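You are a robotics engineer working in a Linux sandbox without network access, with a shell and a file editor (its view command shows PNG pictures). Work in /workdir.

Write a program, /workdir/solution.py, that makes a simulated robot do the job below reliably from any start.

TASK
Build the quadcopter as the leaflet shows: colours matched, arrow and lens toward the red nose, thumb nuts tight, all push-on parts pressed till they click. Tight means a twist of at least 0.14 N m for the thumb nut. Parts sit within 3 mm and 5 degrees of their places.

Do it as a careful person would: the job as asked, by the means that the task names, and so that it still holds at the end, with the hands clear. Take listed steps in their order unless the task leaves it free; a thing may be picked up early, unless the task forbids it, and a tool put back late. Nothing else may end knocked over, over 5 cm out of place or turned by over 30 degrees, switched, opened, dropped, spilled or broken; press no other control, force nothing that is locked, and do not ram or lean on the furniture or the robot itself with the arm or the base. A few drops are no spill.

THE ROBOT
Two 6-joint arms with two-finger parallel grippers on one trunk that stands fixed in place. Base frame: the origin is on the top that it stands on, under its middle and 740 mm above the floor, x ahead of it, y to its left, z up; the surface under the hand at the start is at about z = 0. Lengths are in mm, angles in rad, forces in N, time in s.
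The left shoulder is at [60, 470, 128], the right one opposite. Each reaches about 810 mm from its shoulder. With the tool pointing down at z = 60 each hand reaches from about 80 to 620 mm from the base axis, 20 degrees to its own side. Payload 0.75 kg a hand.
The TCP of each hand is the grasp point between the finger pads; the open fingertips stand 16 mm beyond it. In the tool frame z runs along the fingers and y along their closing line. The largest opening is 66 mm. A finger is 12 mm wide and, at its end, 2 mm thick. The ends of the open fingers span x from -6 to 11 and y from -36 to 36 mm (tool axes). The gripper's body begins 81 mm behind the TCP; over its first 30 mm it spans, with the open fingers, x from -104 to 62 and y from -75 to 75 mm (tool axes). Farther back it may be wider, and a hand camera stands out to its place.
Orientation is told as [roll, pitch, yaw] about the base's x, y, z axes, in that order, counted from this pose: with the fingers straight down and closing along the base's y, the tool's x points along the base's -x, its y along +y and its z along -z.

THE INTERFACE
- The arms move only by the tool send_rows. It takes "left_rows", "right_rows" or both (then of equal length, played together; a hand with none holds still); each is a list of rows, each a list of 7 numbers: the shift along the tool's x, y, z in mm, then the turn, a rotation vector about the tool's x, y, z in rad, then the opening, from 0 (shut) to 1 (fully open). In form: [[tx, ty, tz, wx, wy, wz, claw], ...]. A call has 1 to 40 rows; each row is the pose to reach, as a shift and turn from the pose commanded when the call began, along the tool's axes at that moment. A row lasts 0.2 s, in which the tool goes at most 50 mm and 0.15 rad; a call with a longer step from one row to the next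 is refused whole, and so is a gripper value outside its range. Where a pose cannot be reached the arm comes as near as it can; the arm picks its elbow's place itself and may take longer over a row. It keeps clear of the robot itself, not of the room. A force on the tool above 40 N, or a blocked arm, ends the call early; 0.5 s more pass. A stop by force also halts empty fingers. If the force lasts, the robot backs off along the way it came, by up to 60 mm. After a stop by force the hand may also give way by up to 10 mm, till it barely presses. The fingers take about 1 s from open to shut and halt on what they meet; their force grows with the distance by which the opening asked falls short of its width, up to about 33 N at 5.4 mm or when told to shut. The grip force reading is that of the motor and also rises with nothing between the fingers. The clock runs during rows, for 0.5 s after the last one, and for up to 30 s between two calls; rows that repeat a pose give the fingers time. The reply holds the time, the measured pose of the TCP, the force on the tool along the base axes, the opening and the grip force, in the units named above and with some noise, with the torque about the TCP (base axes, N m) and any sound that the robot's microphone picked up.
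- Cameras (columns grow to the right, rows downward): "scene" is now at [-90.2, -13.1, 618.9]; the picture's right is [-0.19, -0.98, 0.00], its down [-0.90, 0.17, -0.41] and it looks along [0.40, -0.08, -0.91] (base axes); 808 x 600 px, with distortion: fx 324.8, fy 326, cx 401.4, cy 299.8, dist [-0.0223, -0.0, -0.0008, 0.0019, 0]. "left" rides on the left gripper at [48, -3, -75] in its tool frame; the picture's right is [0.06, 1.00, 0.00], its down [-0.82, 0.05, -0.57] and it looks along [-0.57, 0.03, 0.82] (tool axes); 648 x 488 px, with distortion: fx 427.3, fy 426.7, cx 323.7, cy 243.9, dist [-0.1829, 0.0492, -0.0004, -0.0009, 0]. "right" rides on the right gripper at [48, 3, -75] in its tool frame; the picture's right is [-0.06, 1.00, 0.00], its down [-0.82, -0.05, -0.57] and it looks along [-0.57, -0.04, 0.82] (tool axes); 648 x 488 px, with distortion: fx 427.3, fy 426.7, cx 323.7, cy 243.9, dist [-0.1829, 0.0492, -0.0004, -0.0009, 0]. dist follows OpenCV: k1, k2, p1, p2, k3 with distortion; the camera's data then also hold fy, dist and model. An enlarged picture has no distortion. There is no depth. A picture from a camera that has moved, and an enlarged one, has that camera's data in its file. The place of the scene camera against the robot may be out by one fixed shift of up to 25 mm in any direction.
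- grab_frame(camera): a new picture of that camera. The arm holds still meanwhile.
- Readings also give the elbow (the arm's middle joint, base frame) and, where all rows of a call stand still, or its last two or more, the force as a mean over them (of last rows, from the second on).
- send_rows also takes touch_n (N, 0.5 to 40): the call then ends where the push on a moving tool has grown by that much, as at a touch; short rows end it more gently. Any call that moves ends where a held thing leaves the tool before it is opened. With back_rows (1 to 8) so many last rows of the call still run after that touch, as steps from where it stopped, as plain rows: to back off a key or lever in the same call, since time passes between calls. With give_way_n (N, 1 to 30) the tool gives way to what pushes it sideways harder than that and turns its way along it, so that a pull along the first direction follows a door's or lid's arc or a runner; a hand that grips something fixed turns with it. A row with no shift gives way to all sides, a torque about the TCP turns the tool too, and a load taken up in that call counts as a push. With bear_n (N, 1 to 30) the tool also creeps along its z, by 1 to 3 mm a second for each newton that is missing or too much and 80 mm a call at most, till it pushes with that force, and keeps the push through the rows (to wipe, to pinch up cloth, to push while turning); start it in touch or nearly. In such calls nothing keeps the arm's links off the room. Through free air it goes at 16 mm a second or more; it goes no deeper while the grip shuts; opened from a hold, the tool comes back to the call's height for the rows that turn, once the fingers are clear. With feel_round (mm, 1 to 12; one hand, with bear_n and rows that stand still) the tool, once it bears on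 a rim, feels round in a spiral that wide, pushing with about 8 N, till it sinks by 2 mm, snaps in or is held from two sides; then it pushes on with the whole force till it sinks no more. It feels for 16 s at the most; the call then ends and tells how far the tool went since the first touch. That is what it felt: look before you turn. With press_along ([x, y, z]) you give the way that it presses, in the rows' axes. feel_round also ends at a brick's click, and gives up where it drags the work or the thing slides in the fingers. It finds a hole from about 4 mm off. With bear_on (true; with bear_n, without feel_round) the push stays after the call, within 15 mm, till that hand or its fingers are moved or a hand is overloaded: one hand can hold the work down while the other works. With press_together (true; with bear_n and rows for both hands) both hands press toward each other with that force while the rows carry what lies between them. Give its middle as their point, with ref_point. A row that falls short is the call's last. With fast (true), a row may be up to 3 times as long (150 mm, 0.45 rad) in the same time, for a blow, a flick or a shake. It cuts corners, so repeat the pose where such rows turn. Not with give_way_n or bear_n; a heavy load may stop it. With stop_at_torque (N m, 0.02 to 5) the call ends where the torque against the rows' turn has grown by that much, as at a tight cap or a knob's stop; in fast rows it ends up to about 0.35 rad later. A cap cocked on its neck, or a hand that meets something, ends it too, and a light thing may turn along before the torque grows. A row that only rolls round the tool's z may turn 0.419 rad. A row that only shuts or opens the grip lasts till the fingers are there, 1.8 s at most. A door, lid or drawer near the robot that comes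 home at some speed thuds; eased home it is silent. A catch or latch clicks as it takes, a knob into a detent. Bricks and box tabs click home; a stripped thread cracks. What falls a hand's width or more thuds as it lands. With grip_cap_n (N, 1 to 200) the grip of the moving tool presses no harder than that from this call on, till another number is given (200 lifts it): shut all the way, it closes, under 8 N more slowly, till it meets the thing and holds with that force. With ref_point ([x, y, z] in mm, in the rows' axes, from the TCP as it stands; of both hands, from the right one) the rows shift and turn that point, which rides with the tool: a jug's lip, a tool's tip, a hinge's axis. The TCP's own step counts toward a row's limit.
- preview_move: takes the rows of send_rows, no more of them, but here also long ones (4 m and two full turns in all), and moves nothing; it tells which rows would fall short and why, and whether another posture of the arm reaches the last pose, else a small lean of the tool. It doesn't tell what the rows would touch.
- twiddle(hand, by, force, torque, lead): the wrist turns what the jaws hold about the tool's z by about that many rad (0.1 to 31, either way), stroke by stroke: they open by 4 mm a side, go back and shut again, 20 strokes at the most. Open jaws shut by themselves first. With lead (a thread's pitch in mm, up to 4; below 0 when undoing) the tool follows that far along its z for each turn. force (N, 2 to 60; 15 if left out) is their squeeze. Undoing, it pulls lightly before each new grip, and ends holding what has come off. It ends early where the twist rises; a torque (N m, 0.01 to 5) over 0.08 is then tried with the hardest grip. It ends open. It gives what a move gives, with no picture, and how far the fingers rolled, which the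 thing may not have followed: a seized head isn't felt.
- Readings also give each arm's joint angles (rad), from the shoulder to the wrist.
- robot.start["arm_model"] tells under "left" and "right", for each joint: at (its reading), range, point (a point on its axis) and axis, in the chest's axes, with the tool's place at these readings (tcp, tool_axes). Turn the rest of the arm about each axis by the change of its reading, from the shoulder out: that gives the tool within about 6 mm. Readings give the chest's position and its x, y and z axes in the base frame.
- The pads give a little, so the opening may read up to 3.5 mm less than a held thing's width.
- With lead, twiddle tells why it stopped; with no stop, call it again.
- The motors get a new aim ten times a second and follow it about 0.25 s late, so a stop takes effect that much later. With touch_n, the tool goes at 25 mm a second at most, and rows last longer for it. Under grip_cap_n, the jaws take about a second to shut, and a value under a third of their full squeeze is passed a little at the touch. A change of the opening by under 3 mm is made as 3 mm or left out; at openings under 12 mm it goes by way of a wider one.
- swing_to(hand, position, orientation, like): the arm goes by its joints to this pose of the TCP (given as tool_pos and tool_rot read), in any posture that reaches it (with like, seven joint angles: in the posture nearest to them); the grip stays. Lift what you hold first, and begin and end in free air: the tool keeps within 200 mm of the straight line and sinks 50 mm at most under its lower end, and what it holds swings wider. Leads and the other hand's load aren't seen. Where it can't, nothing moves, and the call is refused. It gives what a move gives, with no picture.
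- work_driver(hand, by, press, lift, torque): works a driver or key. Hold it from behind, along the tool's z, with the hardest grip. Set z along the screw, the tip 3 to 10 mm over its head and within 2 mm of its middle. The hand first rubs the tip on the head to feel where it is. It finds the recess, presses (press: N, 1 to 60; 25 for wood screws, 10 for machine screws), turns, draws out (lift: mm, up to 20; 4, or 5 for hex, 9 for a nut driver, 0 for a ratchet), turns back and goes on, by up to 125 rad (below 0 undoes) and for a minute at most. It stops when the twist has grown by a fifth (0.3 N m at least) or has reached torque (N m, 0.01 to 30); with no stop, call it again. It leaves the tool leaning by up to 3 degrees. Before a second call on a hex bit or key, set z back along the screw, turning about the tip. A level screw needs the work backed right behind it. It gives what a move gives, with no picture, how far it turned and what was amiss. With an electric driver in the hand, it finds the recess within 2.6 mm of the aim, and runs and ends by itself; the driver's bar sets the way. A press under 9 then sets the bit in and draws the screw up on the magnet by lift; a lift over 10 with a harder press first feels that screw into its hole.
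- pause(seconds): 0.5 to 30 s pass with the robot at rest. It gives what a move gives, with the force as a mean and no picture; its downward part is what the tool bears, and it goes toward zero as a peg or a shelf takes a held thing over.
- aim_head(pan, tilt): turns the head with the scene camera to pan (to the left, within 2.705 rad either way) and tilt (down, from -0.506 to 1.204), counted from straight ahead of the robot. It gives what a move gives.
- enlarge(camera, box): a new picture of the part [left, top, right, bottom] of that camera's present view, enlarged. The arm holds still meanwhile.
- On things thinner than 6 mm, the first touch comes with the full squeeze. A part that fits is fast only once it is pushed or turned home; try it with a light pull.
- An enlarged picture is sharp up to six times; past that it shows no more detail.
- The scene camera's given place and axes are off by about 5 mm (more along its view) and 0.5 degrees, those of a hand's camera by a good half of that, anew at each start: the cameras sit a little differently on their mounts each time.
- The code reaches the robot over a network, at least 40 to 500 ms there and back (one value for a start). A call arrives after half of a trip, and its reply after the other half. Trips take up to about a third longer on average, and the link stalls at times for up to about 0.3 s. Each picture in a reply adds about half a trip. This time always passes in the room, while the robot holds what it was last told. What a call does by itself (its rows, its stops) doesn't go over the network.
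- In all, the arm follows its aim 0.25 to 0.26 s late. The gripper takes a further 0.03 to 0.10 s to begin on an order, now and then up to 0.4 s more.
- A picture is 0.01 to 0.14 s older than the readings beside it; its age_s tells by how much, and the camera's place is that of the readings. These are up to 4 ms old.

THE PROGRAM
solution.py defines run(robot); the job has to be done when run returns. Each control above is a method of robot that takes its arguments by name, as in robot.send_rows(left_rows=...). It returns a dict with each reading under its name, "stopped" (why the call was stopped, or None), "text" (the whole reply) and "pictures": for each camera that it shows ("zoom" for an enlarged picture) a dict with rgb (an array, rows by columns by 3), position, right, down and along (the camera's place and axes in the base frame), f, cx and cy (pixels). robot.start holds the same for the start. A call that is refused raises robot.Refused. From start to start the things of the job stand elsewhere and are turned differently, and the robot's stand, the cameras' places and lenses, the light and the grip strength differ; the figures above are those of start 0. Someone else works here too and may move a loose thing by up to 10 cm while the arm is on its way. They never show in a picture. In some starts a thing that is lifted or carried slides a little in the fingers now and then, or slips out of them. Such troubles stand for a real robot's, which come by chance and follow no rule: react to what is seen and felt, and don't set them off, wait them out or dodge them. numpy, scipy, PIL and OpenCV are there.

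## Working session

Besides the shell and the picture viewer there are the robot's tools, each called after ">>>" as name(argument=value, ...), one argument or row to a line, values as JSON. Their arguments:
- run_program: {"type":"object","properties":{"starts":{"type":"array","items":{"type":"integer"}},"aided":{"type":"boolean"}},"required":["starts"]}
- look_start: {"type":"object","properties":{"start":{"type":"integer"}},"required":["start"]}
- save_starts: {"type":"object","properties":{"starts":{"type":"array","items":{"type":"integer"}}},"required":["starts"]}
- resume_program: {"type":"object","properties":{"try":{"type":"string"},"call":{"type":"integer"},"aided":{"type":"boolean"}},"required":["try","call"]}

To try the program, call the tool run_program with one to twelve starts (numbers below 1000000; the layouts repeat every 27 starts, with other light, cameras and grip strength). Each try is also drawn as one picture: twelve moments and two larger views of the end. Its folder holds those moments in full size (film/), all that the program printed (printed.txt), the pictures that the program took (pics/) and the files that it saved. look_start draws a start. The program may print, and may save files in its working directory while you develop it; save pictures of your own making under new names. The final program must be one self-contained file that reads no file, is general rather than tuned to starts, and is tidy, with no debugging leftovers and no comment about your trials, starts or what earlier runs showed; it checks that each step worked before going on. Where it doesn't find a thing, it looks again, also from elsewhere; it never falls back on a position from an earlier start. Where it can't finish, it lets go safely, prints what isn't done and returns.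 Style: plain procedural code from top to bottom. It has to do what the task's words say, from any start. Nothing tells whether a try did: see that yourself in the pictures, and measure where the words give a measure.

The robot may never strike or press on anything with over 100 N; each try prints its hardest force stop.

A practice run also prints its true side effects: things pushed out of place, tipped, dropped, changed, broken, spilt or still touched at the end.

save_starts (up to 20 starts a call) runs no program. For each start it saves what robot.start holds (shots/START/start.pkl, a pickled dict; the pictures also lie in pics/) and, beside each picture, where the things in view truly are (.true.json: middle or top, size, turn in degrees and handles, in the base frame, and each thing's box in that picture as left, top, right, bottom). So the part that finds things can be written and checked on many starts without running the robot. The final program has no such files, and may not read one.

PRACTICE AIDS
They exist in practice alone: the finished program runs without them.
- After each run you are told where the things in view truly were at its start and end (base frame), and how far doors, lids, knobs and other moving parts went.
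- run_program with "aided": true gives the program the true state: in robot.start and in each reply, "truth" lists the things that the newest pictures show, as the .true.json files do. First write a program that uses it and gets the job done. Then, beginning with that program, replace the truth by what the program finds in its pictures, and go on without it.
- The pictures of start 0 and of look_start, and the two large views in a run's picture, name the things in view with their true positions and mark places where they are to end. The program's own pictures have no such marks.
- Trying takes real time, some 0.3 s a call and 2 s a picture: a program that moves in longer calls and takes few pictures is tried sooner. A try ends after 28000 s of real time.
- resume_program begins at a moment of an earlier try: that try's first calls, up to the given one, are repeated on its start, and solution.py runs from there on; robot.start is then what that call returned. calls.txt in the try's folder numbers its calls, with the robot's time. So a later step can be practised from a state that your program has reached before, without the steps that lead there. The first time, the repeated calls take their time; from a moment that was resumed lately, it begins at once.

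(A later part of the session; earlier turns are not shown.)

```bash
cd /workdir/dev; sed -n 760,1180p src.py
```

```text
    """The things that may hide the part at this pose or stand behind it, as (solids, pose) pairs."""
    things = [(shot["jaws"], shot["tool"])]
    held = w["held"][shot["hand"]]
    if held is not None and held is not part:
        things.append((held["solids"], shot["tool"] @ held["grip"]))
    return things + [(other["solids"], other["pose"]) for other in lying(w, part)
                     if norm(other["pose"][:2, 3] - pose[:2, 3]) < other["radius"] + part["radius"] + 40]


def in_view(shot, point, margin=15):
    seen = apply(inv(shot["camera"]), point)
    if seen[2] < 20 or norm(seen[:2]) > 1.2 * seen[2]:
        return False
    col, row = to_pixels(shot["pics"][0], seen[:2] / seen[2])
    return in_frame(shot["pics"][0], np.array([col, row]), margin) and not shot["hidden"][int(row), int(col)]


def refine(w, shot, part, pose, spread=(8, 8, 5, 0.04, 0.04, 0.12)):
    """Fits a part's outline, starting from this pose; gives the pose, the fit's quality and its information."""
    others = in_the_way(w, shot, part, pose)
    courses = [(10, 5, 3)] + [(30, 20, 14, 8, 5, 3)] * (part is w["body"])
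    found, quality, count, information = max((fit(shot["pics"][:1], shot["camera"], part["solids"], pose, spread, others, reaches)
                                              for reaches in courses), key=lambda result: result[1])
    if len(shot["pics"]) > 1:
        found, quality, count, information = fit(shot["pics"], shot["camera"], part["solids"], found, spread, others,
                                                 (6, 4), prior=pose)
    return found, quality * min(1, count / 20), information


def observe(w, shot, part, reach=0.0, least=None):
    """Checks that a part lies where the map has it, give or take reach mm, and improves the map by it."""
    pose = part["pose"]
    if reach:
        score, pose = scan(shot, part, [pose], reach)[0]
        if score < 0.25:
            return False
    spread = np.hypot(3 * np.sqrt(np.diag(surprise(w, shot, part, pose)[2])), [2 + reach / 3] * 3 + [0.02] * 3)
    pose, quality, information = refine(w, shot, part, pose, spread)
    say('  observe', name_of(part), quality, deg(gap(part["pose"], pose)))  #D
    return quality > (least or (0.22 if part is w["body"] else 0.35)) and learn(w, shot, part, pose, information)


def best_match(w, shot, part, poses, reach, favoured=None):
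    """Of these poses, each shifted by up to reach mm, the one that looks most like the part: merit, pose, information.

    A match that is turned like the favoured pose wins a close call.
    """
    results, matches = scan(shot, part, poses, reach), []
    for k, (score, pose) in enumerate(results):
        if len(matches) < 4 and score > 0.8 * results[0][0] and all(norm(gap(pose, other)[3:]) > 0.5 for _, other in results[:k]):
            closer = [nudged(pose, np.r_[0, 0, 0, 0, 0, yaw]) for yaw in (-0.13, -0.065, 0, 0.065, 0.13)]
            score, pose = scan(shot, part, closer, 0.15 * part["radius"] + 2)[0]
            pose, quality, information = refine(w, shot, part, pose)
            as_expected = favoured is not None and turned_alike(part, pose, favoured)
            matches.append((score * quality * (1.2 if as_expected else 1), pose, information))
    say('  match', name_of(part), [(round(m[0], 2), int(np.degrees(yaw_of(m[1])))) for m in matches])  #D
    return max(matches, key=lambda match: match[0], default=(0.0, None, None))


def alike(part, other):
    return (part["kind"], part["colour"]) == (other["kind"], other["colour"])


def nearest_look(part, pose, near):
    """Of the poses in which the part looks as it does in this one, that nearest to the other."""
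    period = SYMMETRY.get(part["kind"], 2 * PI)
    twist = yaw_of(inv(pose) @ near)
    return pose @ turn(0, 0, twist - wrapped(twist, period) if period else twist)


def turned_alike(part, pose, other):
    return norm(gap(nearest_look(part, pose, other), other)[3:]) < 0.3


def part_of_another(part, pose, others):
    """Whether what looks like this part is rather a piece of a larger one."""
    return any(other["radius"] > part["radius"]
               and depth_in(other["solids"], apply(inv(other["pose"]) @ pose, [part["middle"]])) > -6 for other in others)


def blot_out(shot, part):
    """Hides a part that is accounted for, so that its neighbours stand out by themselves."""
    for s in part["solids"]:
        seen = apply(inv(shot["camera"]) @ part["pose"], s["points"])
        pixels = to_pixels(shot["pics"][0], np.clip(seen[:, :2] / np.maximum(seen[:, 2:], 1), -1.3, 1.3))
        hull = cv2.convexHull(pixels.round().astype(np.int32))
        cv2.fillConvexPoly(shot["hidden"], hull, 1)
        cv2.polylines(shot["hidden"], [hull], True, 1, 3)


def likely_sightings(shot, part):
    """The sightings of a part that its outline bears out: (merit, pose in the camera, information), the best first."""
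    found = []
    for score, pose in sightings(shot, part):
        if score > 0.3:
            pose, quality, _, information = fit(shot["pics"][:1], shot["camera"], part["solids"], pose,
                                                [15, 15, 15, 0.08, 0.08, 0.2], [(shot["jaws"], shot["tool"])], (10, 5, 3))
            if score * quality > (0.33 if part["kind"] == "nut" else 0.24):
                found.append((score * quality, inv(shot["camera"]) @ pose, information))
    return sorted(found, key=lambda sighting: -sighting[0])


def take_stock(w, shot):
    """Enters all that a picture shows of the loose parts into the map, the largest first."""
    loose = sorted((part for part in w["parts"] if part["place"] == "table" and not part.get("built")),
                   key=lambda part: -part["radius"])
    matched = []
    if w["body"].get("built"):
        blot_out(shot, w["body"])
    samples = [part for k, part in enumerate(loose) if not any(alike(part, other) for other in loose[:k])]
    for sample in chain(samples, (part for part in loose if part["pose"] is None and w["surveyed"])):
        for merit, seen, information in likely_sightings(shot, sample):
            pose = shot["camera"] @ seen
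            twins = [part for part in loose if alike(part, sample) and not any(part is other for other in matched)]
            if not twins or part_of_another(sample, pose, lying(w)):
                continue
            part = min(twins, key=lambda twin: np.inf if twin["pose"] is None else norm(twin["pose"][:2, 3] - pose[:2, 3]))
            if part["pose"] is None or not learn(w, shot, part, nearest_look(part, pose, part["pose"]), information):
                if part["pose"] is None or norm(middle_of(part) - apply(pose, part["middle"])) > 18:
                    part = min(twins, key=lambda twin: twin["merit"])
                if merit < part["merit"]:
                    continue
                put_on_map(w, part, pose)
                learn(w, shot, part, pose, information)
            part["merit"] = max(part["merit"], merit)
            matched.append(part)
            blot_out(shot, part)
    for part in lying(w):
        if part_of_another(part, part["pose"], matched) and not part.get("built"):
            part.update(pose=None, merit=0.0)


def new_world(robot):
    """All that is known at the start."""
    parts = [new_part(kind, colour) for kind, colour, count in KIT for _ in range(count)]
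    for k, part in enumerate(parts):
        part["slot"] = 52 + 6 * k + np.arange(6)
    w = dict(robot=robot, reply=robot.start, parts=parts, body=parts[0], error=np.tile(ERROR_USUAL, 2),
             cov=np.diag(np.r_[ERROR_SPREAD, ERROR_SPREAD, np.zeros(6 * len(parts))] ** 2))
    w["body"]["bare"] = w["body"]["solids"]
    w["aim"] = {hand: tool_reading(w, hand) for hand in HANDS}
    w["looked"] = {hand: joint_reading(w, hand) for hand in HANDS}
    w["mount"] = {hand: inv(w["aim"][hand]) @ camera_pose(robot.start["pictures"][hand]) for hand in HANDS}
    w["lens"] = {hand: picture(robot.start["pictures"][hand]) for hand in HANDS}
    w["claw"], w["held"] = dict.fromkeys(HANDS, 1.0), dict.fromkeys(HANDS)
    w.update(surveyed=False, site=None, snaps=0)
    w["free"] = np.zeros(LEAFLET_GRID.shape[:2], np.uint8)
    return w


# ---------------------------------------------------------------- moving

FULL_OPENING, TRAVEL_HEIGHT = 66.0, 150.0
JOINT_STIFFNESS = np.array([43.0, 265.0, 227.0, 10.4, 150.0, 10.4])
TIP = np.array([3.5, 0.0, 16.0])


class Setback(Exception):
    """A step did not go as it should."""


def play(hand, joints):
    """By how much each joint trails its command: the middle and half the width of its friction band."""
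    load = weight_levers(hand, joints)[1]
    return np.array([0, 10 - 5 * load, 2, 0, -5, 0]) / 1000, np.array([1.6, 4 + 1.65 * abs(load), 6, 3, 3.5, 1.6]) / 1000


def trailing(hand, joints, aims):
    """What the joints will read after these commands."""
    for aim in aims:
        wanted = joints_for(hand, aim)
        middle, half = play(hand, wanted)
        joints = np.clip(joints, wanted - middle - half, wanted - middle + half)
    return joints


def take_reply(w, hand, reply, reset):
    """Keeps a reply; reset tells that the robot has set its command to where the hand is."""
    w["reply"] = reply
    w["snaps"] += reply["text"].count("snap") - reply["text"].count("pop")
    if reset:
        joints = joint_reading(w, hand)
        w["aim"][hand] = links(hand, joints + play(hand, joints)[0])[6]
    return reply


def send(w, hand, aims, opening=None, free=True, **options):
    """Sends the commanded poses as rows and tells whether they all ran; free: nothing should be in the way."""
    if opening is not None:
        w["claw"][hand] = float(np.clip(opening / FULL_OPENING, 0, 1))
    expected, back = trailing(hand, joint_reading(w, hand), aims), inv(w["aim"][hand])
    rows = [[*(back @ aim)[:3, 3].tolist(), *turn_of(back @ aim).tolist(), w["claw"][hand]] for aim in aims]
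    reply = w["robot"].send_rows(**{hand + "_rows": rows}, **options)
    cut = bool(reply["stopped"]) or "out of reach" in reply["text"]
    w["aim"][hand] = aims[-1]
    take_reply(w, hand, reply, cut)
    if free and not cut:
        off = joint_reading(w, hand) - expected
        trust = 0.9 if norm(gap(inv(back), aims[-1])[:3]) > 20 else 0.5 / max(1, norm(jacobian(hand, expected)[:3] @ off) / 2.5)
        w["aim"][hand] = links(hand, joints_for(hand, aims[-1]) + trust * off)[6]
    dbg_reply(w, hand, reply, expected)  #D
    if w["held"][hand] and w["claw"][hand] == 0 and ("left the tool" in reply["text"] or reply[hand + "_opening"] < 3):
        raise Setback(f"the {name_of(w['held'][hand])} slipped out of the fingers")
    return not cut


def set_jaws(w, hand, opening, **options):
    return send(w, hand, [w["aim"][hand]] * 2, opening, free=False, **options)


def leg(hand, start, end, straight):
    """Poses after start up to end, a row's step apart: along a straight line, or else joint by joint."""
    first, last, step = joints_for(hand, start), joints_for(hand, end), gap(start, end)
    for count in range(1, 200):
        poses = [nudged(start, step * t) if straight else links(hand, first + (last - first) * t)[6]
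                 for t in np.linspace(0, 1, count + 1)]
        steps = np.array([gap(a, b) for a, b in zip(poses, poses[1:])])
        if norm(steps[:, :3], axis=1).max() < 42 and norm(steps[:, 3:], axis=1).max() < 0.13:
            break
    return poses[1:]


def follow(w, hand, aims, opening=None):
    for first in range(0, len(aims), 20):
        batch = aims[first:first + 20]
        if not send(w, hand, batch + batch[-1:], opening):
            raise Setback(f"the {hand} arm's move was cut short")


def attainable(hand, tool, near, margin=0.06):
    """The pose with its joints held within their ranges, coming from a pose near it."""
    beside = joints_for(hand, near)
    return links(hand, np.clip(beside + wrapped(joints_for(hand, tool) - beside), JOINT_LOW + margin, JOINT_HIGH - margin))[6]


def aim_to_reach(w, hand, goal, joints):
    """The command that brings the joints from these readings to the tool's goal."""
    wanted = joints_for(hand, attainable(hand, reading_for(w, hand, goal), links(hand, joints)[6], 0.03))
    middle, half = play(hand, wanted)
    return links(hand, wanted + middle + half * np.clip((wanted - joints) / 0.002, -1, 1))[6]


def move_to(w, hand, goal, opening=None):
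    """A short straight move to a true pose of the tool."""
    follow(w, hand, leg(hand, w["aim"][hand], aim_to_reach(w, hand, goal, joint_reading(w, hand)), True), opening)


def shifts_to(w, hand, point, places, twist=(0, 0, 0)):
    """Commands that turn the tool by twist and take its point through the places, friction allowed for."""
    wanted, joints, aims = joints_for(hand, nudged(w["aim"][hand], np.r_[0, 0, 0, twist])), joint_reading(w, hand), []
    for place in places:
        tool, (middle, half) = true_tool(w, hand, joints), play(hand, wanted)
        slopes = lever(tool[:3, :3] @ point) @ jacobian(hand, joints)
        to_joints, way, step, tries = inv(slopes)[:, :3], place - apply(tool, point), np.zeros(3), []
        for _ in range(150):
            lag = wanted + to_joints @ step - middle - joints
            left = way - slopes[:3] @ (lag - np.clip(lag, -half, half))
            tries.append((norm(left), step))
            step = step + 0.3 * left
        step = min(tries, key=lambda tried: tried[0])[1]
        wanted = wanted + to_joints @ step / max(1, norm(step) / 40, np.abs(to_joints @ step).max() / 0.15)
        aims.append(links(hand, wanted)[6])
        joints = trailing(hand, joints, aims[-1:])
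    return aims


def step_to(w, hand, point, place, free=True, twist=(0, 0, 0)):
    """One small step of the tool's point toward a place; gives what is left of the way."""
    if not send(w, hand, shifts_to(w, hand, point, [place], twist) * 2, free=free):
        raise Setback(f"the {hand} hand met something")
    return place - apply(true_tool(w, hand), point)


def steer(w, hand, point, goal, tolerance, stride=4.0):
    """Brings the tool to the goal in strides, and then its point sideways to within the tolerance."""
    start, place = apply(true_tool(w, hand), point), apply(goal, point)
    count, held_up = int(np.ceil(norm(place - start) / stride + 0.01)), 0
    for k in range(1, count + 8):
        twist = gap(true_tool(w, hand), goal)[3:]
        twist *= min(1, 0.06 / max(norm(twist), 1e-6)) * (norm(twist) > 0.007 and k <= count + 2)
        share = np.minimum(k / count * np.array([1.5, 1.5, 1]), 1)
        miss = step_to(w, hand, point, start + (place - start) * share, twist=twist)
        note('   miss', miss)  #D
        held_up = held_up + 1 if miss[2] < -2.2 and w["reply"][hand + "_wrist_force"][2] > 4 else 0
        if held_up > 2 or miss[2] < -7 and held_up or miss[2] < -12:
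            raise Setback(f"the {hand} hand is held up")
        if k >= count and norm(miss * (1, 1, 0.4)) < tolerance * (1 + 0.1 * (k - count)):
            break
    return miss


def sink(w, hand, point, way, stride=2.0):
    """Moves the tool's point by way without correcting, so that what it meets can guide it."""
    start = apply(true_tool(w, hand), point)
    shares = np.linspace(0, 1, int(np.clip(norm(way) / stride, 1, 30)) + 2)[1:]
    aims = shifts_to(w, hand, point, start + shares[:, None] * way)
    return send(w, hand, aims + aims[-1:], free=False)


def pressing(w, hand, point, force):
    """The command under which the tool, held up at its point where it is, presses down with this force."""
    joints = joint_reading(w, hand)
    levers = -(lever(tool_reading(w, hand)[:3, :3] @ point) @ jacobian(hand, joints))[2] / 1000
    middle, half = play(hand, joints)
    return links(hand, joints + middle + levers * force / JOINT_STIFFNESS + half * np.clip(levers * force, -1, 1))[6]


def press(w, hand, point, force):
    """Goes over gently to pressing straight down with the force; none lets go of the push."""
    start, step = w["aim"][hand], gap(w["aim"][hand], pressing(w, hand, point, force))
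    aims = [nudged(start, step * share) for share in np.linspace(0, 1, int(norm(step[:3]) / 4) + 3)[1:]]
    return send(w, hand, aims + aims[-1:] * 2, free=False)


def wrist_of(hand, tool):
    return tool[:3, 3] - WRIST_TO_TCP * tool[:3, 2] - SHOULDER[hand]


def within_reach(hand, tool, span=596.0):
    """The tool drawn toward the shoulder as far as the arm's length demands."""
    wrist = wrist_of(hand, tool)
    excess = norm(wrist[:2]) - np.sqrt(span ** 2 - wrist[2] ** 2)
    return shift(-max(excess, 0) * level(wrist)) @ tool


def lifted(hand, tool):
    return attainable(hand, within_reach(hand, shift(0, 0, max(TRAVEL_HEIGHT - tool[2, 3], 0)) @ tool), tool)


def in_the_clear(hand, tool):
    """The nearest pose where the hand can swing and roll clear of the pole, the leaflet and its own base."""
    x, y, _ = wrist_of(hand, tool)
    waist, reach = np.arctan2(y, x), np.hypot(x, y)
    around = shift(SHOULDER[hand])
    return attainable(hand, around @ turn(0, 0, np.clip(waist, -1.2, 1.2)) @ shift(np.clip(reach, 240, 420) - reach)
                      @ turn(0, 0, -waist) @ inv(around) @ tool, tool)


def travel(w, hand, goal, opening=None):
    """Takes the tool up, across and down to a true pose."""
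    start, end = w["aim"][hand], reading_for(w, hand, goal)
    stops = [start, lifted(hand, start), lifted(hand, end)]
    if norm(gap(start, end) * (1, 1, 0, 200, 200, 200)) > 90:
        stops[2:2] = [in_the_clear(hand, stop) for stop in stops[1:]]
    aims = [aim for k, (a, b) in enumerate(zip(stops, stops[1:])) if norm(a - b) > 0.01 for aim in leg(hand, a, b, k == 0)]
    last = aim_to_reach(w, hand, goal, joints_for(hand, stops[-1]))
    follow(w, hand, aims + leg(hand, stops[-1], last, True), opening)


def station(hand, inward, reach, height, tilt=0.0, roll=0.0):
    """A pose by the waist's turn toward the middle, the distance from the shoulder and the lean outward."""
    side = 1 if hand == "right" else -1
    return (shift(*SHOULDER[hand][:2]) @ turn(0, 0, side * inward) @ shift(reach, 0, height) @ turn(0, -tilt, 0)
            @ FINGERS_DOWN @ turn(0, 0, -side * roll))


def bend_elbow(w, hand):
    """Draws in an arm that is stretched so far that rows could fold its elbow the wrong way."""
    if w["reply"][hand + "_joint angles"][3] < 0.45:
        goal = station(hand, 0.6, 330, 260)
        waist, shoulder, elbow, _, wrist, _ = joints_for(hand, goal).tolist()
        take_reply(w, hand, w["robot"].swing_to(hand=hand, position=goal[:3, 3].tolist(), orientation=[0.0, 0.0, waist],
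                                                like=[-waist, shoulder, 0.0, elbow, 0.0, wrist, 0.0]), True)
        say('swung', w["reply"][hand + "_joint angles"])  #D


def park(w, hand):
    goal = station(hand, 0, 280, 260)
    if tool_reading(w, hand)[2, 3] > 230 and norm(tool_reading(w, hand)[:3, 3] - goal[:3, 3]) > 50:
        follow(w, hand, leg(hand, w["aim"][hand], goal, False))
    elif norm(tool_reading(w, hand)[:3, 3] - goal[:3, 3]) > 50:
        travel(w, hand, goal)


def make_room_for(w, hand):
    park(w, HANDS[1 - HANDS.index(hand)])


# ---------------------------------------------------------------- planning

CELL, CORNER_OF_MAP, MAP_SIZE = 2.0, np.array([-160.0, -840.0]), (840, 500)
LEAFLET_GRID = np.stack(np.meshgrid(np.arange(400, 700, 6.0), np.arange(-360, 361, 6.0), 0.0), -1)[:, :, 0]
LEAFLET_HEIGHT, LEAFLET_LEAN = 270.0, 0.42
POLE, ROOM = (20.0, 0.0), 14.0
# points on the gripper, and how far the robot keeps them from the axis of the arm's base
FLANKS = [(0, 0, -30), *product((-20, 20), (-80, 80), [-70]), (-104, 0, -81), (-104, 0, -111)]
OFF_BASE = np.array([158, 103, 103, 103, 103, 120, 120])
# how much more a strained posture counts at a seat than on the table
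SEAT_CARE = 2.5
# per kind: where the fingertips go (x, z), the width between them, and the turns of the hand that will do
ROUND = np.arange(12) * PI / 6
GRIPS = dict(body=(0, 2, 59.6, (0, PI)), arm=(17.8, 1.5, 18.1, (0, PI)), deck=(4, 4.8, 35.7, (0, PI)),
             nut=(0, 5, 19.6, ROUND), controller=(0, 6.5, 30, ROUND[::3]), canopy=(0, 5, 42, ROUND[::3]),
             battery=(0, 13, 30, (0, PI)), camera=(0, 8, 20, (0, PI)), antenna=(0, 37, 13.7, ROUND),
             propeller=(0, 3, 14.9, (0, PI, 0.35, -0.35, PI + 0.35, PI - 0.35)))
# where a tipped part is pinched (x, z, width), with the fingers closing along its x, its y or its z
ENDWISE = dict(arm=(MOTOR_REACH, 21, 25.9), propeller=(0, 16.5, 14.4), camera=(4.6, 14, 29.2))
SIDEWAYS = dict(nut=(0, 8, 19.6), antenna=(0, 41, 13.7), camera=(0, 11, 20))
FLATWISE = dict(arm=(17.8, 4.5, 9.05))


def note_free_mat(w, shot):
    """Marks the mat that a picture shows at the back of the table; the leaflet stands on the rest."""
    seen = apply(inv(shot["camera"]), LEAFLET_GRID)
    rays = np.clip(seen[..., :2] / np.maximum(seen[..., 2:], 1), -1.3, 1.3)
    pixels = (to_pixels(shot["pics"][0], rays) / 2).astype(np.float32)
    w["free"] |= cv2.remap(shot["mat"].astype(np.uint8), pixels, None, cv2.INTER_NEAREST)


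def cells(points):
    return np.clip(np.round((points[..., :2] - CORNER_OF_MAP) / CELL), 0, np.array(MAP_SIZE[::-1]) - 1).astype(np.int32)


def height_maps(w, *but):
    """The heights of all that stands on the table, widened by a small, a middling and a large margin."""
    heights = np.zeros(MAP_SIZE, np.float32)
    shapes = [apply(part["pose"], s["points"]) for part in lying(w, *but) for s in part["solids"]]
    shapes += [drum(56, 0, 30, *POLE), drum(34, 0, 900, *POLE)]
    shapes += [drum(r, 0, z, *SHOULDER[hand][:2]) for hand in HANDS for r, z in ((104, 25), (70, 200))]
    for points in sorted(shapes, key=lambda points: points[:, 2].max()):
        cv2.fillConvexPoly(heights, cv2.convexHull(cells(points)), float(points[:, 2].max()))
```

```bash
cd /workdir/dev; sed -n 1180,1600p src.py
```

```text
        cv2.fillConvexPoly(heights, cv2.convexHull(cells(points)), float(points[:, 2].max()))
    covered = 1 - cv2.morphologyEx(w["free"], cv2.MORPH_OPEN, np.ones((3, 3)))
    covered = cv2.morphologyEx(covered, cv2.MORPH_OPEN, np.ones((25, 9)))
    covered[:, 36::-1] = np.cumprod(covered[:, 36::-1], 1)
    covered *= covered[:, [36]]
    col, row = cells(LEAFLET_GRID).transpose(2, 0, 1)
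    leaflet = np.zeros_like(heights)
    leaflet[row, col] = np.minimum(np.cumsum(covered, 1) * 6 / LEAFLET_LEAN, LEAFLET_HEIGHT) * covered
    heights = np.maximum(heights, cv2.dilate(leaflet, np.ones((11, 11))))
    return np.array([cv2.dilate(heights, cv2.getStructuringElement(cv2.MORPH_ELLIPSE, (n, n))) for n in (3, 7, 15)])


@cache
def finger_points(opening):
    """Points on the fingers, in the tool's frame."""
    grid = np.mgrid[0:1:4j, 0:1:2j, 0:1:12j].reshape(3, -1).T
    low, high = np.array([(-1, 0, 16), (9.5, 2, 16)]), np.array([(-28, 0, -60), (24, 50, -60)])
    across = np.c_[grid[:, :2], np.zeros(len(grid))]
    tip, root = (ends[0] + across * (ends[1] - ends[0]) for ends in (low, high))
    finger = tip + (root - tip) * grid[:, 2:] ** 1.5 + (0, opening / 2, 0)
    return np.vstack([finger, finger * (1, -1, 1)])


@cache
def hand_points(opening):
    """Points on the fingers, and on the rail, camera block and wrist as they sweep on the approach, in the tool's frame."""
    boxes = [np.mgrid[x0:x1:6j, -y:y:7j, z0:z1:3j].reshape(3, -1).T
             for x0, x1, y, z0, z1 in ((-34, 34, 78, -62, -185), (-104, -34, 26, -70, -195), (34, 62, 24, -70, -175),
                                       (-35, 35, 35, -160, -305))]
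    return np.vstack([finger_points(opening), *boxes])


def strain(hand, tool):
    """What a pose costs the arm: nothing in the middle of its range, infinitely much beyond it."""
    wrist, joints = wrist_of(hand, tool), joints_for(hand, tool)
    room, reach = np.minimum(joints - JOINT_LOW, JOINT_HIGH - joints), norm(wrist[:2])
    to_pole = POLE - SHOULDER[hand][:2]
    past_pole = norm(to_pole - wrist[:2] * np.clip(to_pole @ wrist[:2] / reach ** 2, 0, 1))
    if norm(wrist) > 594 or room.min() < 0.12 or joints[4] < 0.3 or abs(joints[3]) > 2 or reach < 178 or past_pole < 90:
        return np.inf
    off_base = (norm(apply(tool, FLANKS)[:, :2] - SHOULDER[hand][:2], axis=1) - OFF_BASE).min()
    excess = np.array([(norm(wrist) - 520) / 50, (norm(wrist) - 555) / 14, (230 - reach) / 30, (130 - past_pole) / 20,
                       (10 - off_base) / 5])
    return (np.maximum(excess, 0) ** 2).sum() + max(0.4 - room.min(), 0) * 4


def crowding(maps, points):
    """What it costs that the points come near other things."""
    col, row = cells(points).T
    touching, close, near = (maps[:, row, col] > points[:, 2]).any(1)
    return np.inf if touching or points[:, 2].min() < 0.4 else 3 * close + 0.7 * near


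def is_upright(pose):
    return pose[2, 2] > 0.9


def is_endwise(part, hold):
    """Whether the hold pinches the part by its ends or, an arm, by its motor."""
    return part["kind"] in ENDWISE and (abs(hold[0, 1]) > 0.8 or apply(hold, TIP)[0] > MOTOR_REACH - 15)


def is_flatwise(hold):
    return abs(hold[2, 1]) > 0.8


def pinch_of(part, hold):
    """Where this hold pinches the part (x, z), and how wide the part is there."""
    return (FLATWISE if is_flatwise(hold) else ENDWISE if is_endwise(part, hold) else GRIPS)[part["kind"]][:3]


def turning_holds(part, pose, loose):
    """The ways to take a tipped part, leaning so that the opposite lean turns it toward upright; loose ones needn't."""
    down, found = -pose[2, :3], []
    cants = (0, 0.14, -0.14, 0.28, -0.28) if loose and part["kind"] not in ("camera", "propeller") else (0,)
    for pinches, axis in zip((ENDWISE, SIDEWAYS, FLATWISE), np.eye(3)):
        if part["kind"] not in pinches or abs(down @ axis) > 0.3:
            continue
        x, z, width = pinches[part["kind"]]
        plumb = np.eye(4)
        plumb[:3, :3] = np.c_[unit(np.cross(axis, down)), axis, unit(down - axis * (down @ axis))]
        for lean, side, yaw, cant in product((0.79, 0.92, 0.66, 0.3, 0.02), (1, -1), (0, PI), cants):
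            hold = shift(x, 0, z) @ turn(0, 0, cant) @ plumb @ turn(0, side * lean, 0) @ turn(0, 0, yaw) @ shift(2 * UP - TIP)
            if part["kind"] == "arm" and depth_in(part["solids"], apply(hold, finger_points(width + 8))) > -1.5:
                continue
            if lean > 0.6 and hold[2, 2] < down[2] - 0.15:
                found.append((abs(lean - 0.79) + 10 * abs(cant) + 0.5 * (hold[:3, 0] @ down > 0), hold))
            elif loose and (lean > 0.1 or side > 0):
                found.append((1 + 2 * lean + 10 * abs(cant) + 2 * is_flatwise(hold), hold))
    return found


def holds(part, pose, loose):
    """The ways to take a part: (cost, the tool's pose in the part's frame); loose ones do for carrying only."""
    if not is_upright(pose):
        return turning_holds(part, pose, loose)
    x, z, width, yaws = GRIPS[part["kind"]]
    cants, found = (0, 0.14, -0.14, 0.28, -0.28) if loose else (0,), []
    leans = (0, 0.17, -0.17, 0.35, -0.35, 0.55, -0.55)[:7 if loose else 1 if part["kind"] == "nut" else 5]
    for yaw, lean, cant in product(yaws, leans, cants):
        rise = 5 * abs(lean) + (width / 2 + 8) * abs(cant)
        height = max(z, 1.5 + rise) if loose else z + rise
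        cost = 12 * lean ** 2 + 2 * abs(lean) + 25 * abs(cant) + (part["kind"] == "propeller") * abs(np.sin(yaw))
        if height + (width / 2) * abs(cant) < min(top_of(part), 9 if part["kind"] in ("arm", "deck", "body") else 99) - 1:
            found.append((cost, shift(x, 0, height) @ turn(0, 0, yaw) @ turn(cant, lean, 0) @ FINGERS_DOWN @ shift(-TIP)))
    for yaw, lean in product(ROUND, leans[:5]) if loose and part["kind"] == "arm" else []:
        hold = shift(MOTOR_REACH, 0, 17) @ turn(0, 0, yaw) @ turn(0, lean, 0) @ FINGERS_DOWN @ shift(-TIP)
        found.append((8 + 6 * abs(lean), hold))
    return found


def clear_opening(part, hold):
    return min(pinch_of(part, hold)[2] + 13, FULL_OPENING)


def pose_cost(maps, hand, tool, points, care=1.0):
    cost = care * strain(hand, tool)
    return cost + crowding(maps, apply(tool, points)) if cost < np.inf else cost


def takings(maps, part, pose, loose):
    """The feasible ways to take a part at this pose: (cost, hand, hold), the cheapest first."""
    ways = []
    for cost, hold in holds(part, pose, loose):
        points = hand_points(clear_opening(part, hold))
        for hand in HANDS:
            tried = sum(np.exp(-2 * norm(gap(hold, failed)[3:])) for other, failed in part["failed"] if other == hand)
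            ways.append((cost + 2 * tried ** 2.5 + pose_cost(maps, hand, pose @ hold, points), hand, hold))
    return sorted((way for way in ways if way[0] < np.inf), key=lambda way: way[0])


def carryings(maps, part, ways, goals, care=1.0):
    """Each of these takings with each goal that it can bring the part to: (cost, hand, hold, goal)."""
    plans = [(cost + pose_cost(maps, hand, goal @ hold, hand_points(pinch_of(part, hold)[2] + 5), care), hand, hold, goal)
             for cost, hand, hold in ways for goal in goals]
    return sorted((plan for plan in plans if plan[0] < np.inf), key=lambda plan: plan[0])


def direct_plans(maps, part, pose, goals):
    """The ways to bring a part from this pose straight to one of its seats."""
    return carryings(maps, part, takings(maps, part, pose, False)[:16], goals, SEAT_CARE) if is_upright(pose) else []


def least_cost(maps, part, goals, hands=HANDS):
    """What it costs at best to put the part on its seat, if it could be held in any way."""
    ways = [(cost, hand, hold) for cost, hold in holds(part, np.eye(4), False) for hand in hands]
    plans = carryings(maps, part, ways, goals[:4], SEAT_CARE)
    return plans[0][0] if plans else np.inf


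def seats(kind, corner):
    """The poses in the body's frame that a part of this kind may end in."""
    if kind in TRAYS:
        seat = shift(TRAYS[kind], 0, DECK_TOP)
    elif kind == "deck":
        seat = shift(0, 0, DECK_TOP - 4)
    else:
        x, z = dict(arm=(0, 8), nut=(0, DECK_TOP), propeller=(MOTOR_REACH, 36.2))[kind]
        seat = CORNERS[corner] @ shift(STUD_CIRCLE + x, 0, z)
    yaws = dict(nut=ROUND, antenna=ROUND, propeller=ROUND, canopy=ROUND[::3], battery=(0, PI)).get(kind, (0,))
    return [seat @ turn(0, 0, yaw) for yaw in yaws]


def stretch(hand, places):
    """A rough cost of working at these places."""
    reach = norm(np.asarray(places)[..., :2] - SHOULDER[hand][:2], axis=-1)
    return (np.maximum(reach - 470, 0) / 60) ** 2 + (np.maximum(250 - reach, 0) / 40) ** 2


def footprint(site, points):
    """How far the points on the table lie outside the finished drone at this site."""
    x, y = np.abs(apply(inv(site), points)[..., :2]).T
    along = np.clip((x + y) / 2, 0, 78)
    return np.minimum(np.hypot(x - along, y - along) - 14, np.hypot(np.maximum(x - 72, 0), y) - 26)


def corners_of(part):
    return apply(part["pose"], np.vstack([s["points"][::3] for s in part["solids"]]))


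def apart(part, other):
    return norm(corners_of(part)[:, None, :2] - corners_of(other)[None, :, :2], axis=2).min()


def clearance(site, kind, points, extra):
    """The room between the points and the drone at this site, which may swing round a little as its nuts come tight."""
    margin = 20 + extra * (1 + (kind == "propeller"))
    return np.minimum(footprint(site, points), footprint(site @ turn(0, 0, -0.018 * extra), points)) - margin


def on_site(site, part, extra=0.0):
    return clearance(site, part["kind"], corners_of(part), extra).min() < 0


def site_cost(site):
    """How awkward the drone is to work on there."""
    motors = np.array([apply(site @ corner, (STUD_CIRCLE + MOTOR_REACH, 0, 0)) for corner in CORNERS])
    studs = np.array([apply(site @ corner, (STUD_CIRCLE, 0, 0)) for corner in CORNERS])
    places = np.vstack([motors, studs, apply(site, [(x, 0, 0) for x in set(TRAYS.values())])])
    near_pole = np.maximum(np.repeat([135, 170, 135], 4) - norm(places[:, :2] - POLE, axis=1), 0) / 15
    either = np.minimum(*(stretch(hand, places) for hand in HANDS))
    return (near_pole ** 2).sum() + either.sum() + 0.25 * sum(stretch(hand, places).sum() for hand in HANDS)


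def choose_site(w):
    """The place to build the drone: in reach of both hands and with little to clear away."""
    sites = [w["body"]["pose"]] + [shift(x, y) @ turn(0, 0, yaw) for x in range(190, 261, 14) for y in range(-45, 46, 15)
                                   for yaw in np.arange(24) * PI / 12]
    costs = np.array([site_cost(site) for site in sites]) - 1.5 * (np.arange(len(sites)) == 0)
    return sites[min(np.argsort(costs)[:200],
                     key=lambda k: costs[k] + 1.2 * sum(on_site(sites[k], part, ROOM) for part in lying(w, w["body"])))]


def free_spots(w, maps, part, start, hands, onward):
    """A few roomy spots on the table for one of the hands to lay the part on; onward: each hand's cost at the seat."""
    spots = np.mgrid[110:470:20, -400:401:20, 0:1].reshape(3, -1).T.astype(float)
    col, row = cells(spots).T
    room = cv2.distanceTransform((maps[0] == 0).astype(np.uint8), cv2.DIST_L2, 3)[row, col] * CELL
    site = w["body"]["pose"] if w["body"].get("built") else w["site"]
    unsure = [norm(spots - other["last"] * (1, 1, 0), axis=1) - other["radius"] for other in w["parts"]
              if other["pose"] is None and other["place"] != "drone"]
    room = np.min([room, clearance(site, part["kind"], spots, ROOM) + 10, *unsure], 0) - min(part["radius"], 60)
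    cost = (np.min([stretch(hand, spots) for hand in hands], 0) + np.maximum(35 - room, 0) ** 2 / 200
            + np.min([2 * stretch(hand, spots) + min(onward[hand], 99) for hand in HANDS], 0)
            + norm(spots - start, axis=1) / 600 + np.where(room < 10, np.inf, 0))
    chosen = []
    while len(chosen) < 5 and cost.min() < np.inf:
        chosen.append(spots[cost.argmin()])
        cost[norm(spots - chosen[-1], axis=1) < 50] = np.inf
    return chosen


def layings(part, spot):
    """The part on the spot, turned various ways: resting as it did, or else more upright."""
    rests = [rest for rest in part["rests"] if rest[2, 2] > part["rest"][2, 2] + 0.15] + [part["rest"]]
    return [shift(spot) @ turn(0, 0, yaw) @ rest for rest in rests for yaw in np.arange(8) * PI / 4]


def onward_cost(maps, part, pose, goals):
    """What it will cost to bring a part on from this pose to its seat; for a tipped one, turning it up comes first."""
    plans = direct_plans(maps, part, pose, goals) if is_upright(pose) else takings(maps, part, pose, False)
    cost = min(plans[0][0], 40) if plans else 40
    return cost if is_upright(part["pose"]) else cost / 4 + 15 * (not is_upright(pose)) + 15 * (pose[2, 2] < -0.5)


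def relay_plans(w, maps, part, goals):
    """The ways to lay a part down elsewhere, with what the rest of its way would cost added."""
    ways, plans = takings(maps, part, part["pose"], True), []
    ways = ways[:8] + [way for way in ways[8:] if abs(way[2][2, 2]) < 0.97][:12]
    onward = {hand: least_cost(maps, part, goals, [hand]) for hand in HANDS}
    for spot in free_spots(w, maps, part, part["pose"][:3, 3], {hand for _, hand, _ in ways}, onward) if ways else []:
        for pose in layings(part, spot):
            for cost, *plan in carryings(maps, part, ways, [pose])[:1]:
                plans.append((cost + onward_cost(maps, part, pose, goals), *plan))
    return sorted(plans, key=lambda plan: plan[0])


# ---------------------------------------------------------------- looking for parts

# waist's turn toward the middle, distance from the shoulder, lean outward
LOOKOUTS = [(-0.26, 420, 0.61), (0.44, 420, 0.61), (1.08, 430, 0.61), (1.36, 270, 0.61), (0.61, 260, 0.52), (-0.17, 260, 0.52)]


def expect_tipping(w, part):
    """From now on this part and its like are also looked for as they may lie after a fall."""
    downs = LAID_OUT.get(part["kind"], [-UP]) + TIPPED.get(part["kind"], [])
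    for twin in w["parts"]:
        if alike(twin, part):
            twin["rests"] = [resting(twin["solids"], down) for down in downs]


def lose(part, where):
    """Takes a part off the map, to be looked for from there outward."""
    part.update(place="table", pose=None, merit=0.0, last=where, sought=False)


def find_drone(w, shot):
    """Looks for the partly built drone around its last place."""
    body = w["body"]
    merit, pose, information = best_match(w, shot, body, all_turns(body, body["last"], body["rest"]), 140)
    if merit > 0.14:
        put_on_map(w, body, pose)
        learn(w, shot, body, pose, information)


def go_aloft(w, hand, goal):
    make_room_for(w, hand)
    if tool_reading(w, hand)[2, 3] < 230:
        park(w, hand)
    follow(w, hand, leg(hand, w["aim"][hand], goal, False), FULL_OPENING)


def look_out(w, hand, goal):
    go_aloft(w, hand, goal)
    shot = take_shot(w, hand)
    if w["body"].get("built") and w["body"]["pose"] is None:
        find_drone(w, shot)
    if not w["body"].get("built") or w["body"]["pose"] is not None:
        take_stock(w, shot)
    dbg_pic(shot, 'lookout', [(p["solids"], p["pose"]) for p in lying(w)])  #D
    return shot


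def lookouts(w, scatter=0.0):
    """The poses from which the free hands overlook the table; scatter varies them."""
    return [(hand, station(hand, inward + 0.08 * a, reach + 25 * b, 330 - 40 * abs(a), tilt, 2.85))
            for hand in HANDS if not w["held"][hand] for inward, reach, tilt in LOOKOUTS
            for a, b in [scatter * np.random.uniform(-1, 1, 2)]]


def find_mount(w, hand):
    """Finds the camera's true place on the tool from the fingers, seen against two stretches of the mat."""
    pics = []
    for goal in [goal for other, goal in lookouts(w, 0.5) if other == hand][1:3]:
        go_aloft(w, hand, goal)
        pics.append(picture(w["robot"].grab_frame(camera=hand)["pictures"][hand]))
    tool, quality, _, _ = fit(pics, np.eye(4), fingers(FULL_OPENING, "slate"), inv(w["mount"][hand]),
                              [3, 3, 3, 0.004, 0.004, 0.004], reaches=(40, 25, 14, 6, 3))
    say('mount', hand, quality, deg(gap(w["mount"][hand], inv(tool))))  #D
    if quality < 0.55:
        raise Setback(f"the {hand} fingers are not made out")
    w["mount"][hand] = inv(tool)


def survey(w):
    """Maps the whole table."""
    for hand in HANDS:
        bend_elbow(w, hand)
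    for hand in HANDS:
        find_mount(w, hand)
    for hand, goal in lookouts(w):
        note_free_mat(w, look_out(w, hand, goal))
    w["surveyed"] = True
    say('missing', [name_of(p) for p in w["parts"] if p["pose"] is None]); checkpoint(w, 'survey')  #D


def search(w, part):
    """Looks for a part that is not on the map, first near its last place; failing that, it may be on its seat."""
    part["sought"] = True
    for hand, goal in sorted(lookouts(w, 1.0), key=lambda lookout: norm(lookout[1][:2, 3] - part["last"][:2])):
        look_out(w, hand, goal)
        if part["pose"] is not None:
            return
    expect_tipping(w, part)
    if "ideal" in part and on_seat(w, part["kind"], part["corner"]) is None:
        part.update(place="drone", seat=part["ideal"])
        rebuild_drone(w)
    raise Setback(f"the {name_of(part)} is not to be seen on the table")


def overlook(w, hand, part, tool):
    """A pose drawn back from the tool's at a part, and aside where there is room, so that the camera sees all of it."""
    view = (tool @ w["mount"][hand])[:3, 2]
    too_flat = max(np.arccos(-view[2]) - 1.0, 0)
    steeper = tool @ shift(TIP) @ turn(0, too_flat, 0) @ shift(-TIP)
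    back = attainable(hand, within_reach(hand, steeper @ shift(0, 0, -75)), tool, 0.1)
    aside = within_reach(hand, shift(min(0.6 * part["radius"], 50) * level(tool[:3, 0])) @ back, 590)
    return aside if pose_cost(height_maps(w), hand, aside, hand_points(FULL_OPENING)) < 4 else back


def look_at(w, hand, part):
    return take_shot(w, hand, middle_of(part), part["radius"] + 14)


def shows_boss(shot, nut, pose):
    """Whether the ring of a nut's underside is to be seen where this pose has it."""
    boss = [s for s in nut["solids"] if s["colour"] == "boss"]
    return fit(shot["pics"][1:], shot["camera"], boss, pose, [0.3] * 3 + [0.001] * 3, reaches=(6, 4))[1] > 0.3


def confirm(w, shot, part):
    """Makes sure from nearby that a part lies as the map has it; else corrects the map and gives up the move."""
    where = middle_of(part)
    raised = where[2] > apply(part["rest"], part["middle"])[2] + 2.5
    if len(part["rests"]) > 1 and part["kind"] != "antenna": w["about"] = part; dump(w, shot, 'tipped')  #D
    merit, pose = 1.0, part["pose"]
    if not raised and not part.get("built"):
        matches = [best_match(w, shot, part, all_turns(part, where, rest), 25, part["pose"]) for rest in part["rests"]]
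        if part["kind"] == "nut" and len(matches) > 1 and matches[-1][0]:
            del matches[0 if shows_boss(shot, part, matches[-1][1]) else -1]
        merit, pose, information = max(matches, key=lambda match: match[0])
    if merit > 0.15:
        if norm(apply(pose, part["middle"]) - where) > 14 or not turned_alike(part, pose, part["pose"]):
            put_on_map(w, part, pose)
            learn(w, shot, part, pose, information)
            raise Setback(f"the {name_of(part)} lies otherwise than it did")
        if not raised:
            doubt(w, part, [3, 3, 0, 0, 0, 0.05])
        elif w["body"]["pose"] is not None:
            observe(w, shot, w["body"])
        if observe(w, shot, part, 0 if raised else 15):
            return
        doubt(w, part, [3, 3, 8, 0.12, 0.12, 0.05])
        if not raised and part is not w["body"] and observe(w, shot, part, 15, least=0.55):
            raise Setback(f"the {name_of(part)} leans on something")
    lose(part, where)
    if part is not w["body"]:
        take_stock(w, shot)
    raise Setback(f"the {name_of(part)} is not where it was")


# ---------------------------------------------------------------- handling

def squared(part, grip):
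    """The grip as the flat fingers allow it: the gripped faces parallel to them and midway between them."""
    x, z, _ = pinch_of(part, inv(grip))
    across = grip[:3, :3] @ part["across"]
    pinch = apply(grip, (x, 0, z))
    return shift(pinch * (1, 0, 1)) @ turn(np.cross(across, (0, 1, 0))) @ shift(-pinch) @ grip


def fit_grip(w, shot, part, least):
    """Measures how the held part sits in the fingers, also if it has slid or tipped there.

    Against a poor background the grip is left as it was, so long as it shows with the least quality asked.
    """
    others, results = in_the_way(w, shot, part, shot["tool"]), []
    swivel = 0.08 if part["kind"] == "propeller" or is_endwise(part, inv(part["grip"])) else 0.005
    for slide, tip, reaches in [(0, 0, (4, 4, 3)), *product((0, 5, 10), (0, 0.2, -0.2, 0.5, -0.5), [(20, 10, 5, 8, 4)])]:
        spread = [4 if slide or tip else 2, 0.3, 4, swivel if abs(part["grip"][2, 2]) < 0.85 else 0.005, 0.12, swivel]
        pose = shot["tool"] @ shift(TIP) @ turn(0, tip, 0) @ shift(slide * UP - TIP) @ squared(part, part["grip"])
```

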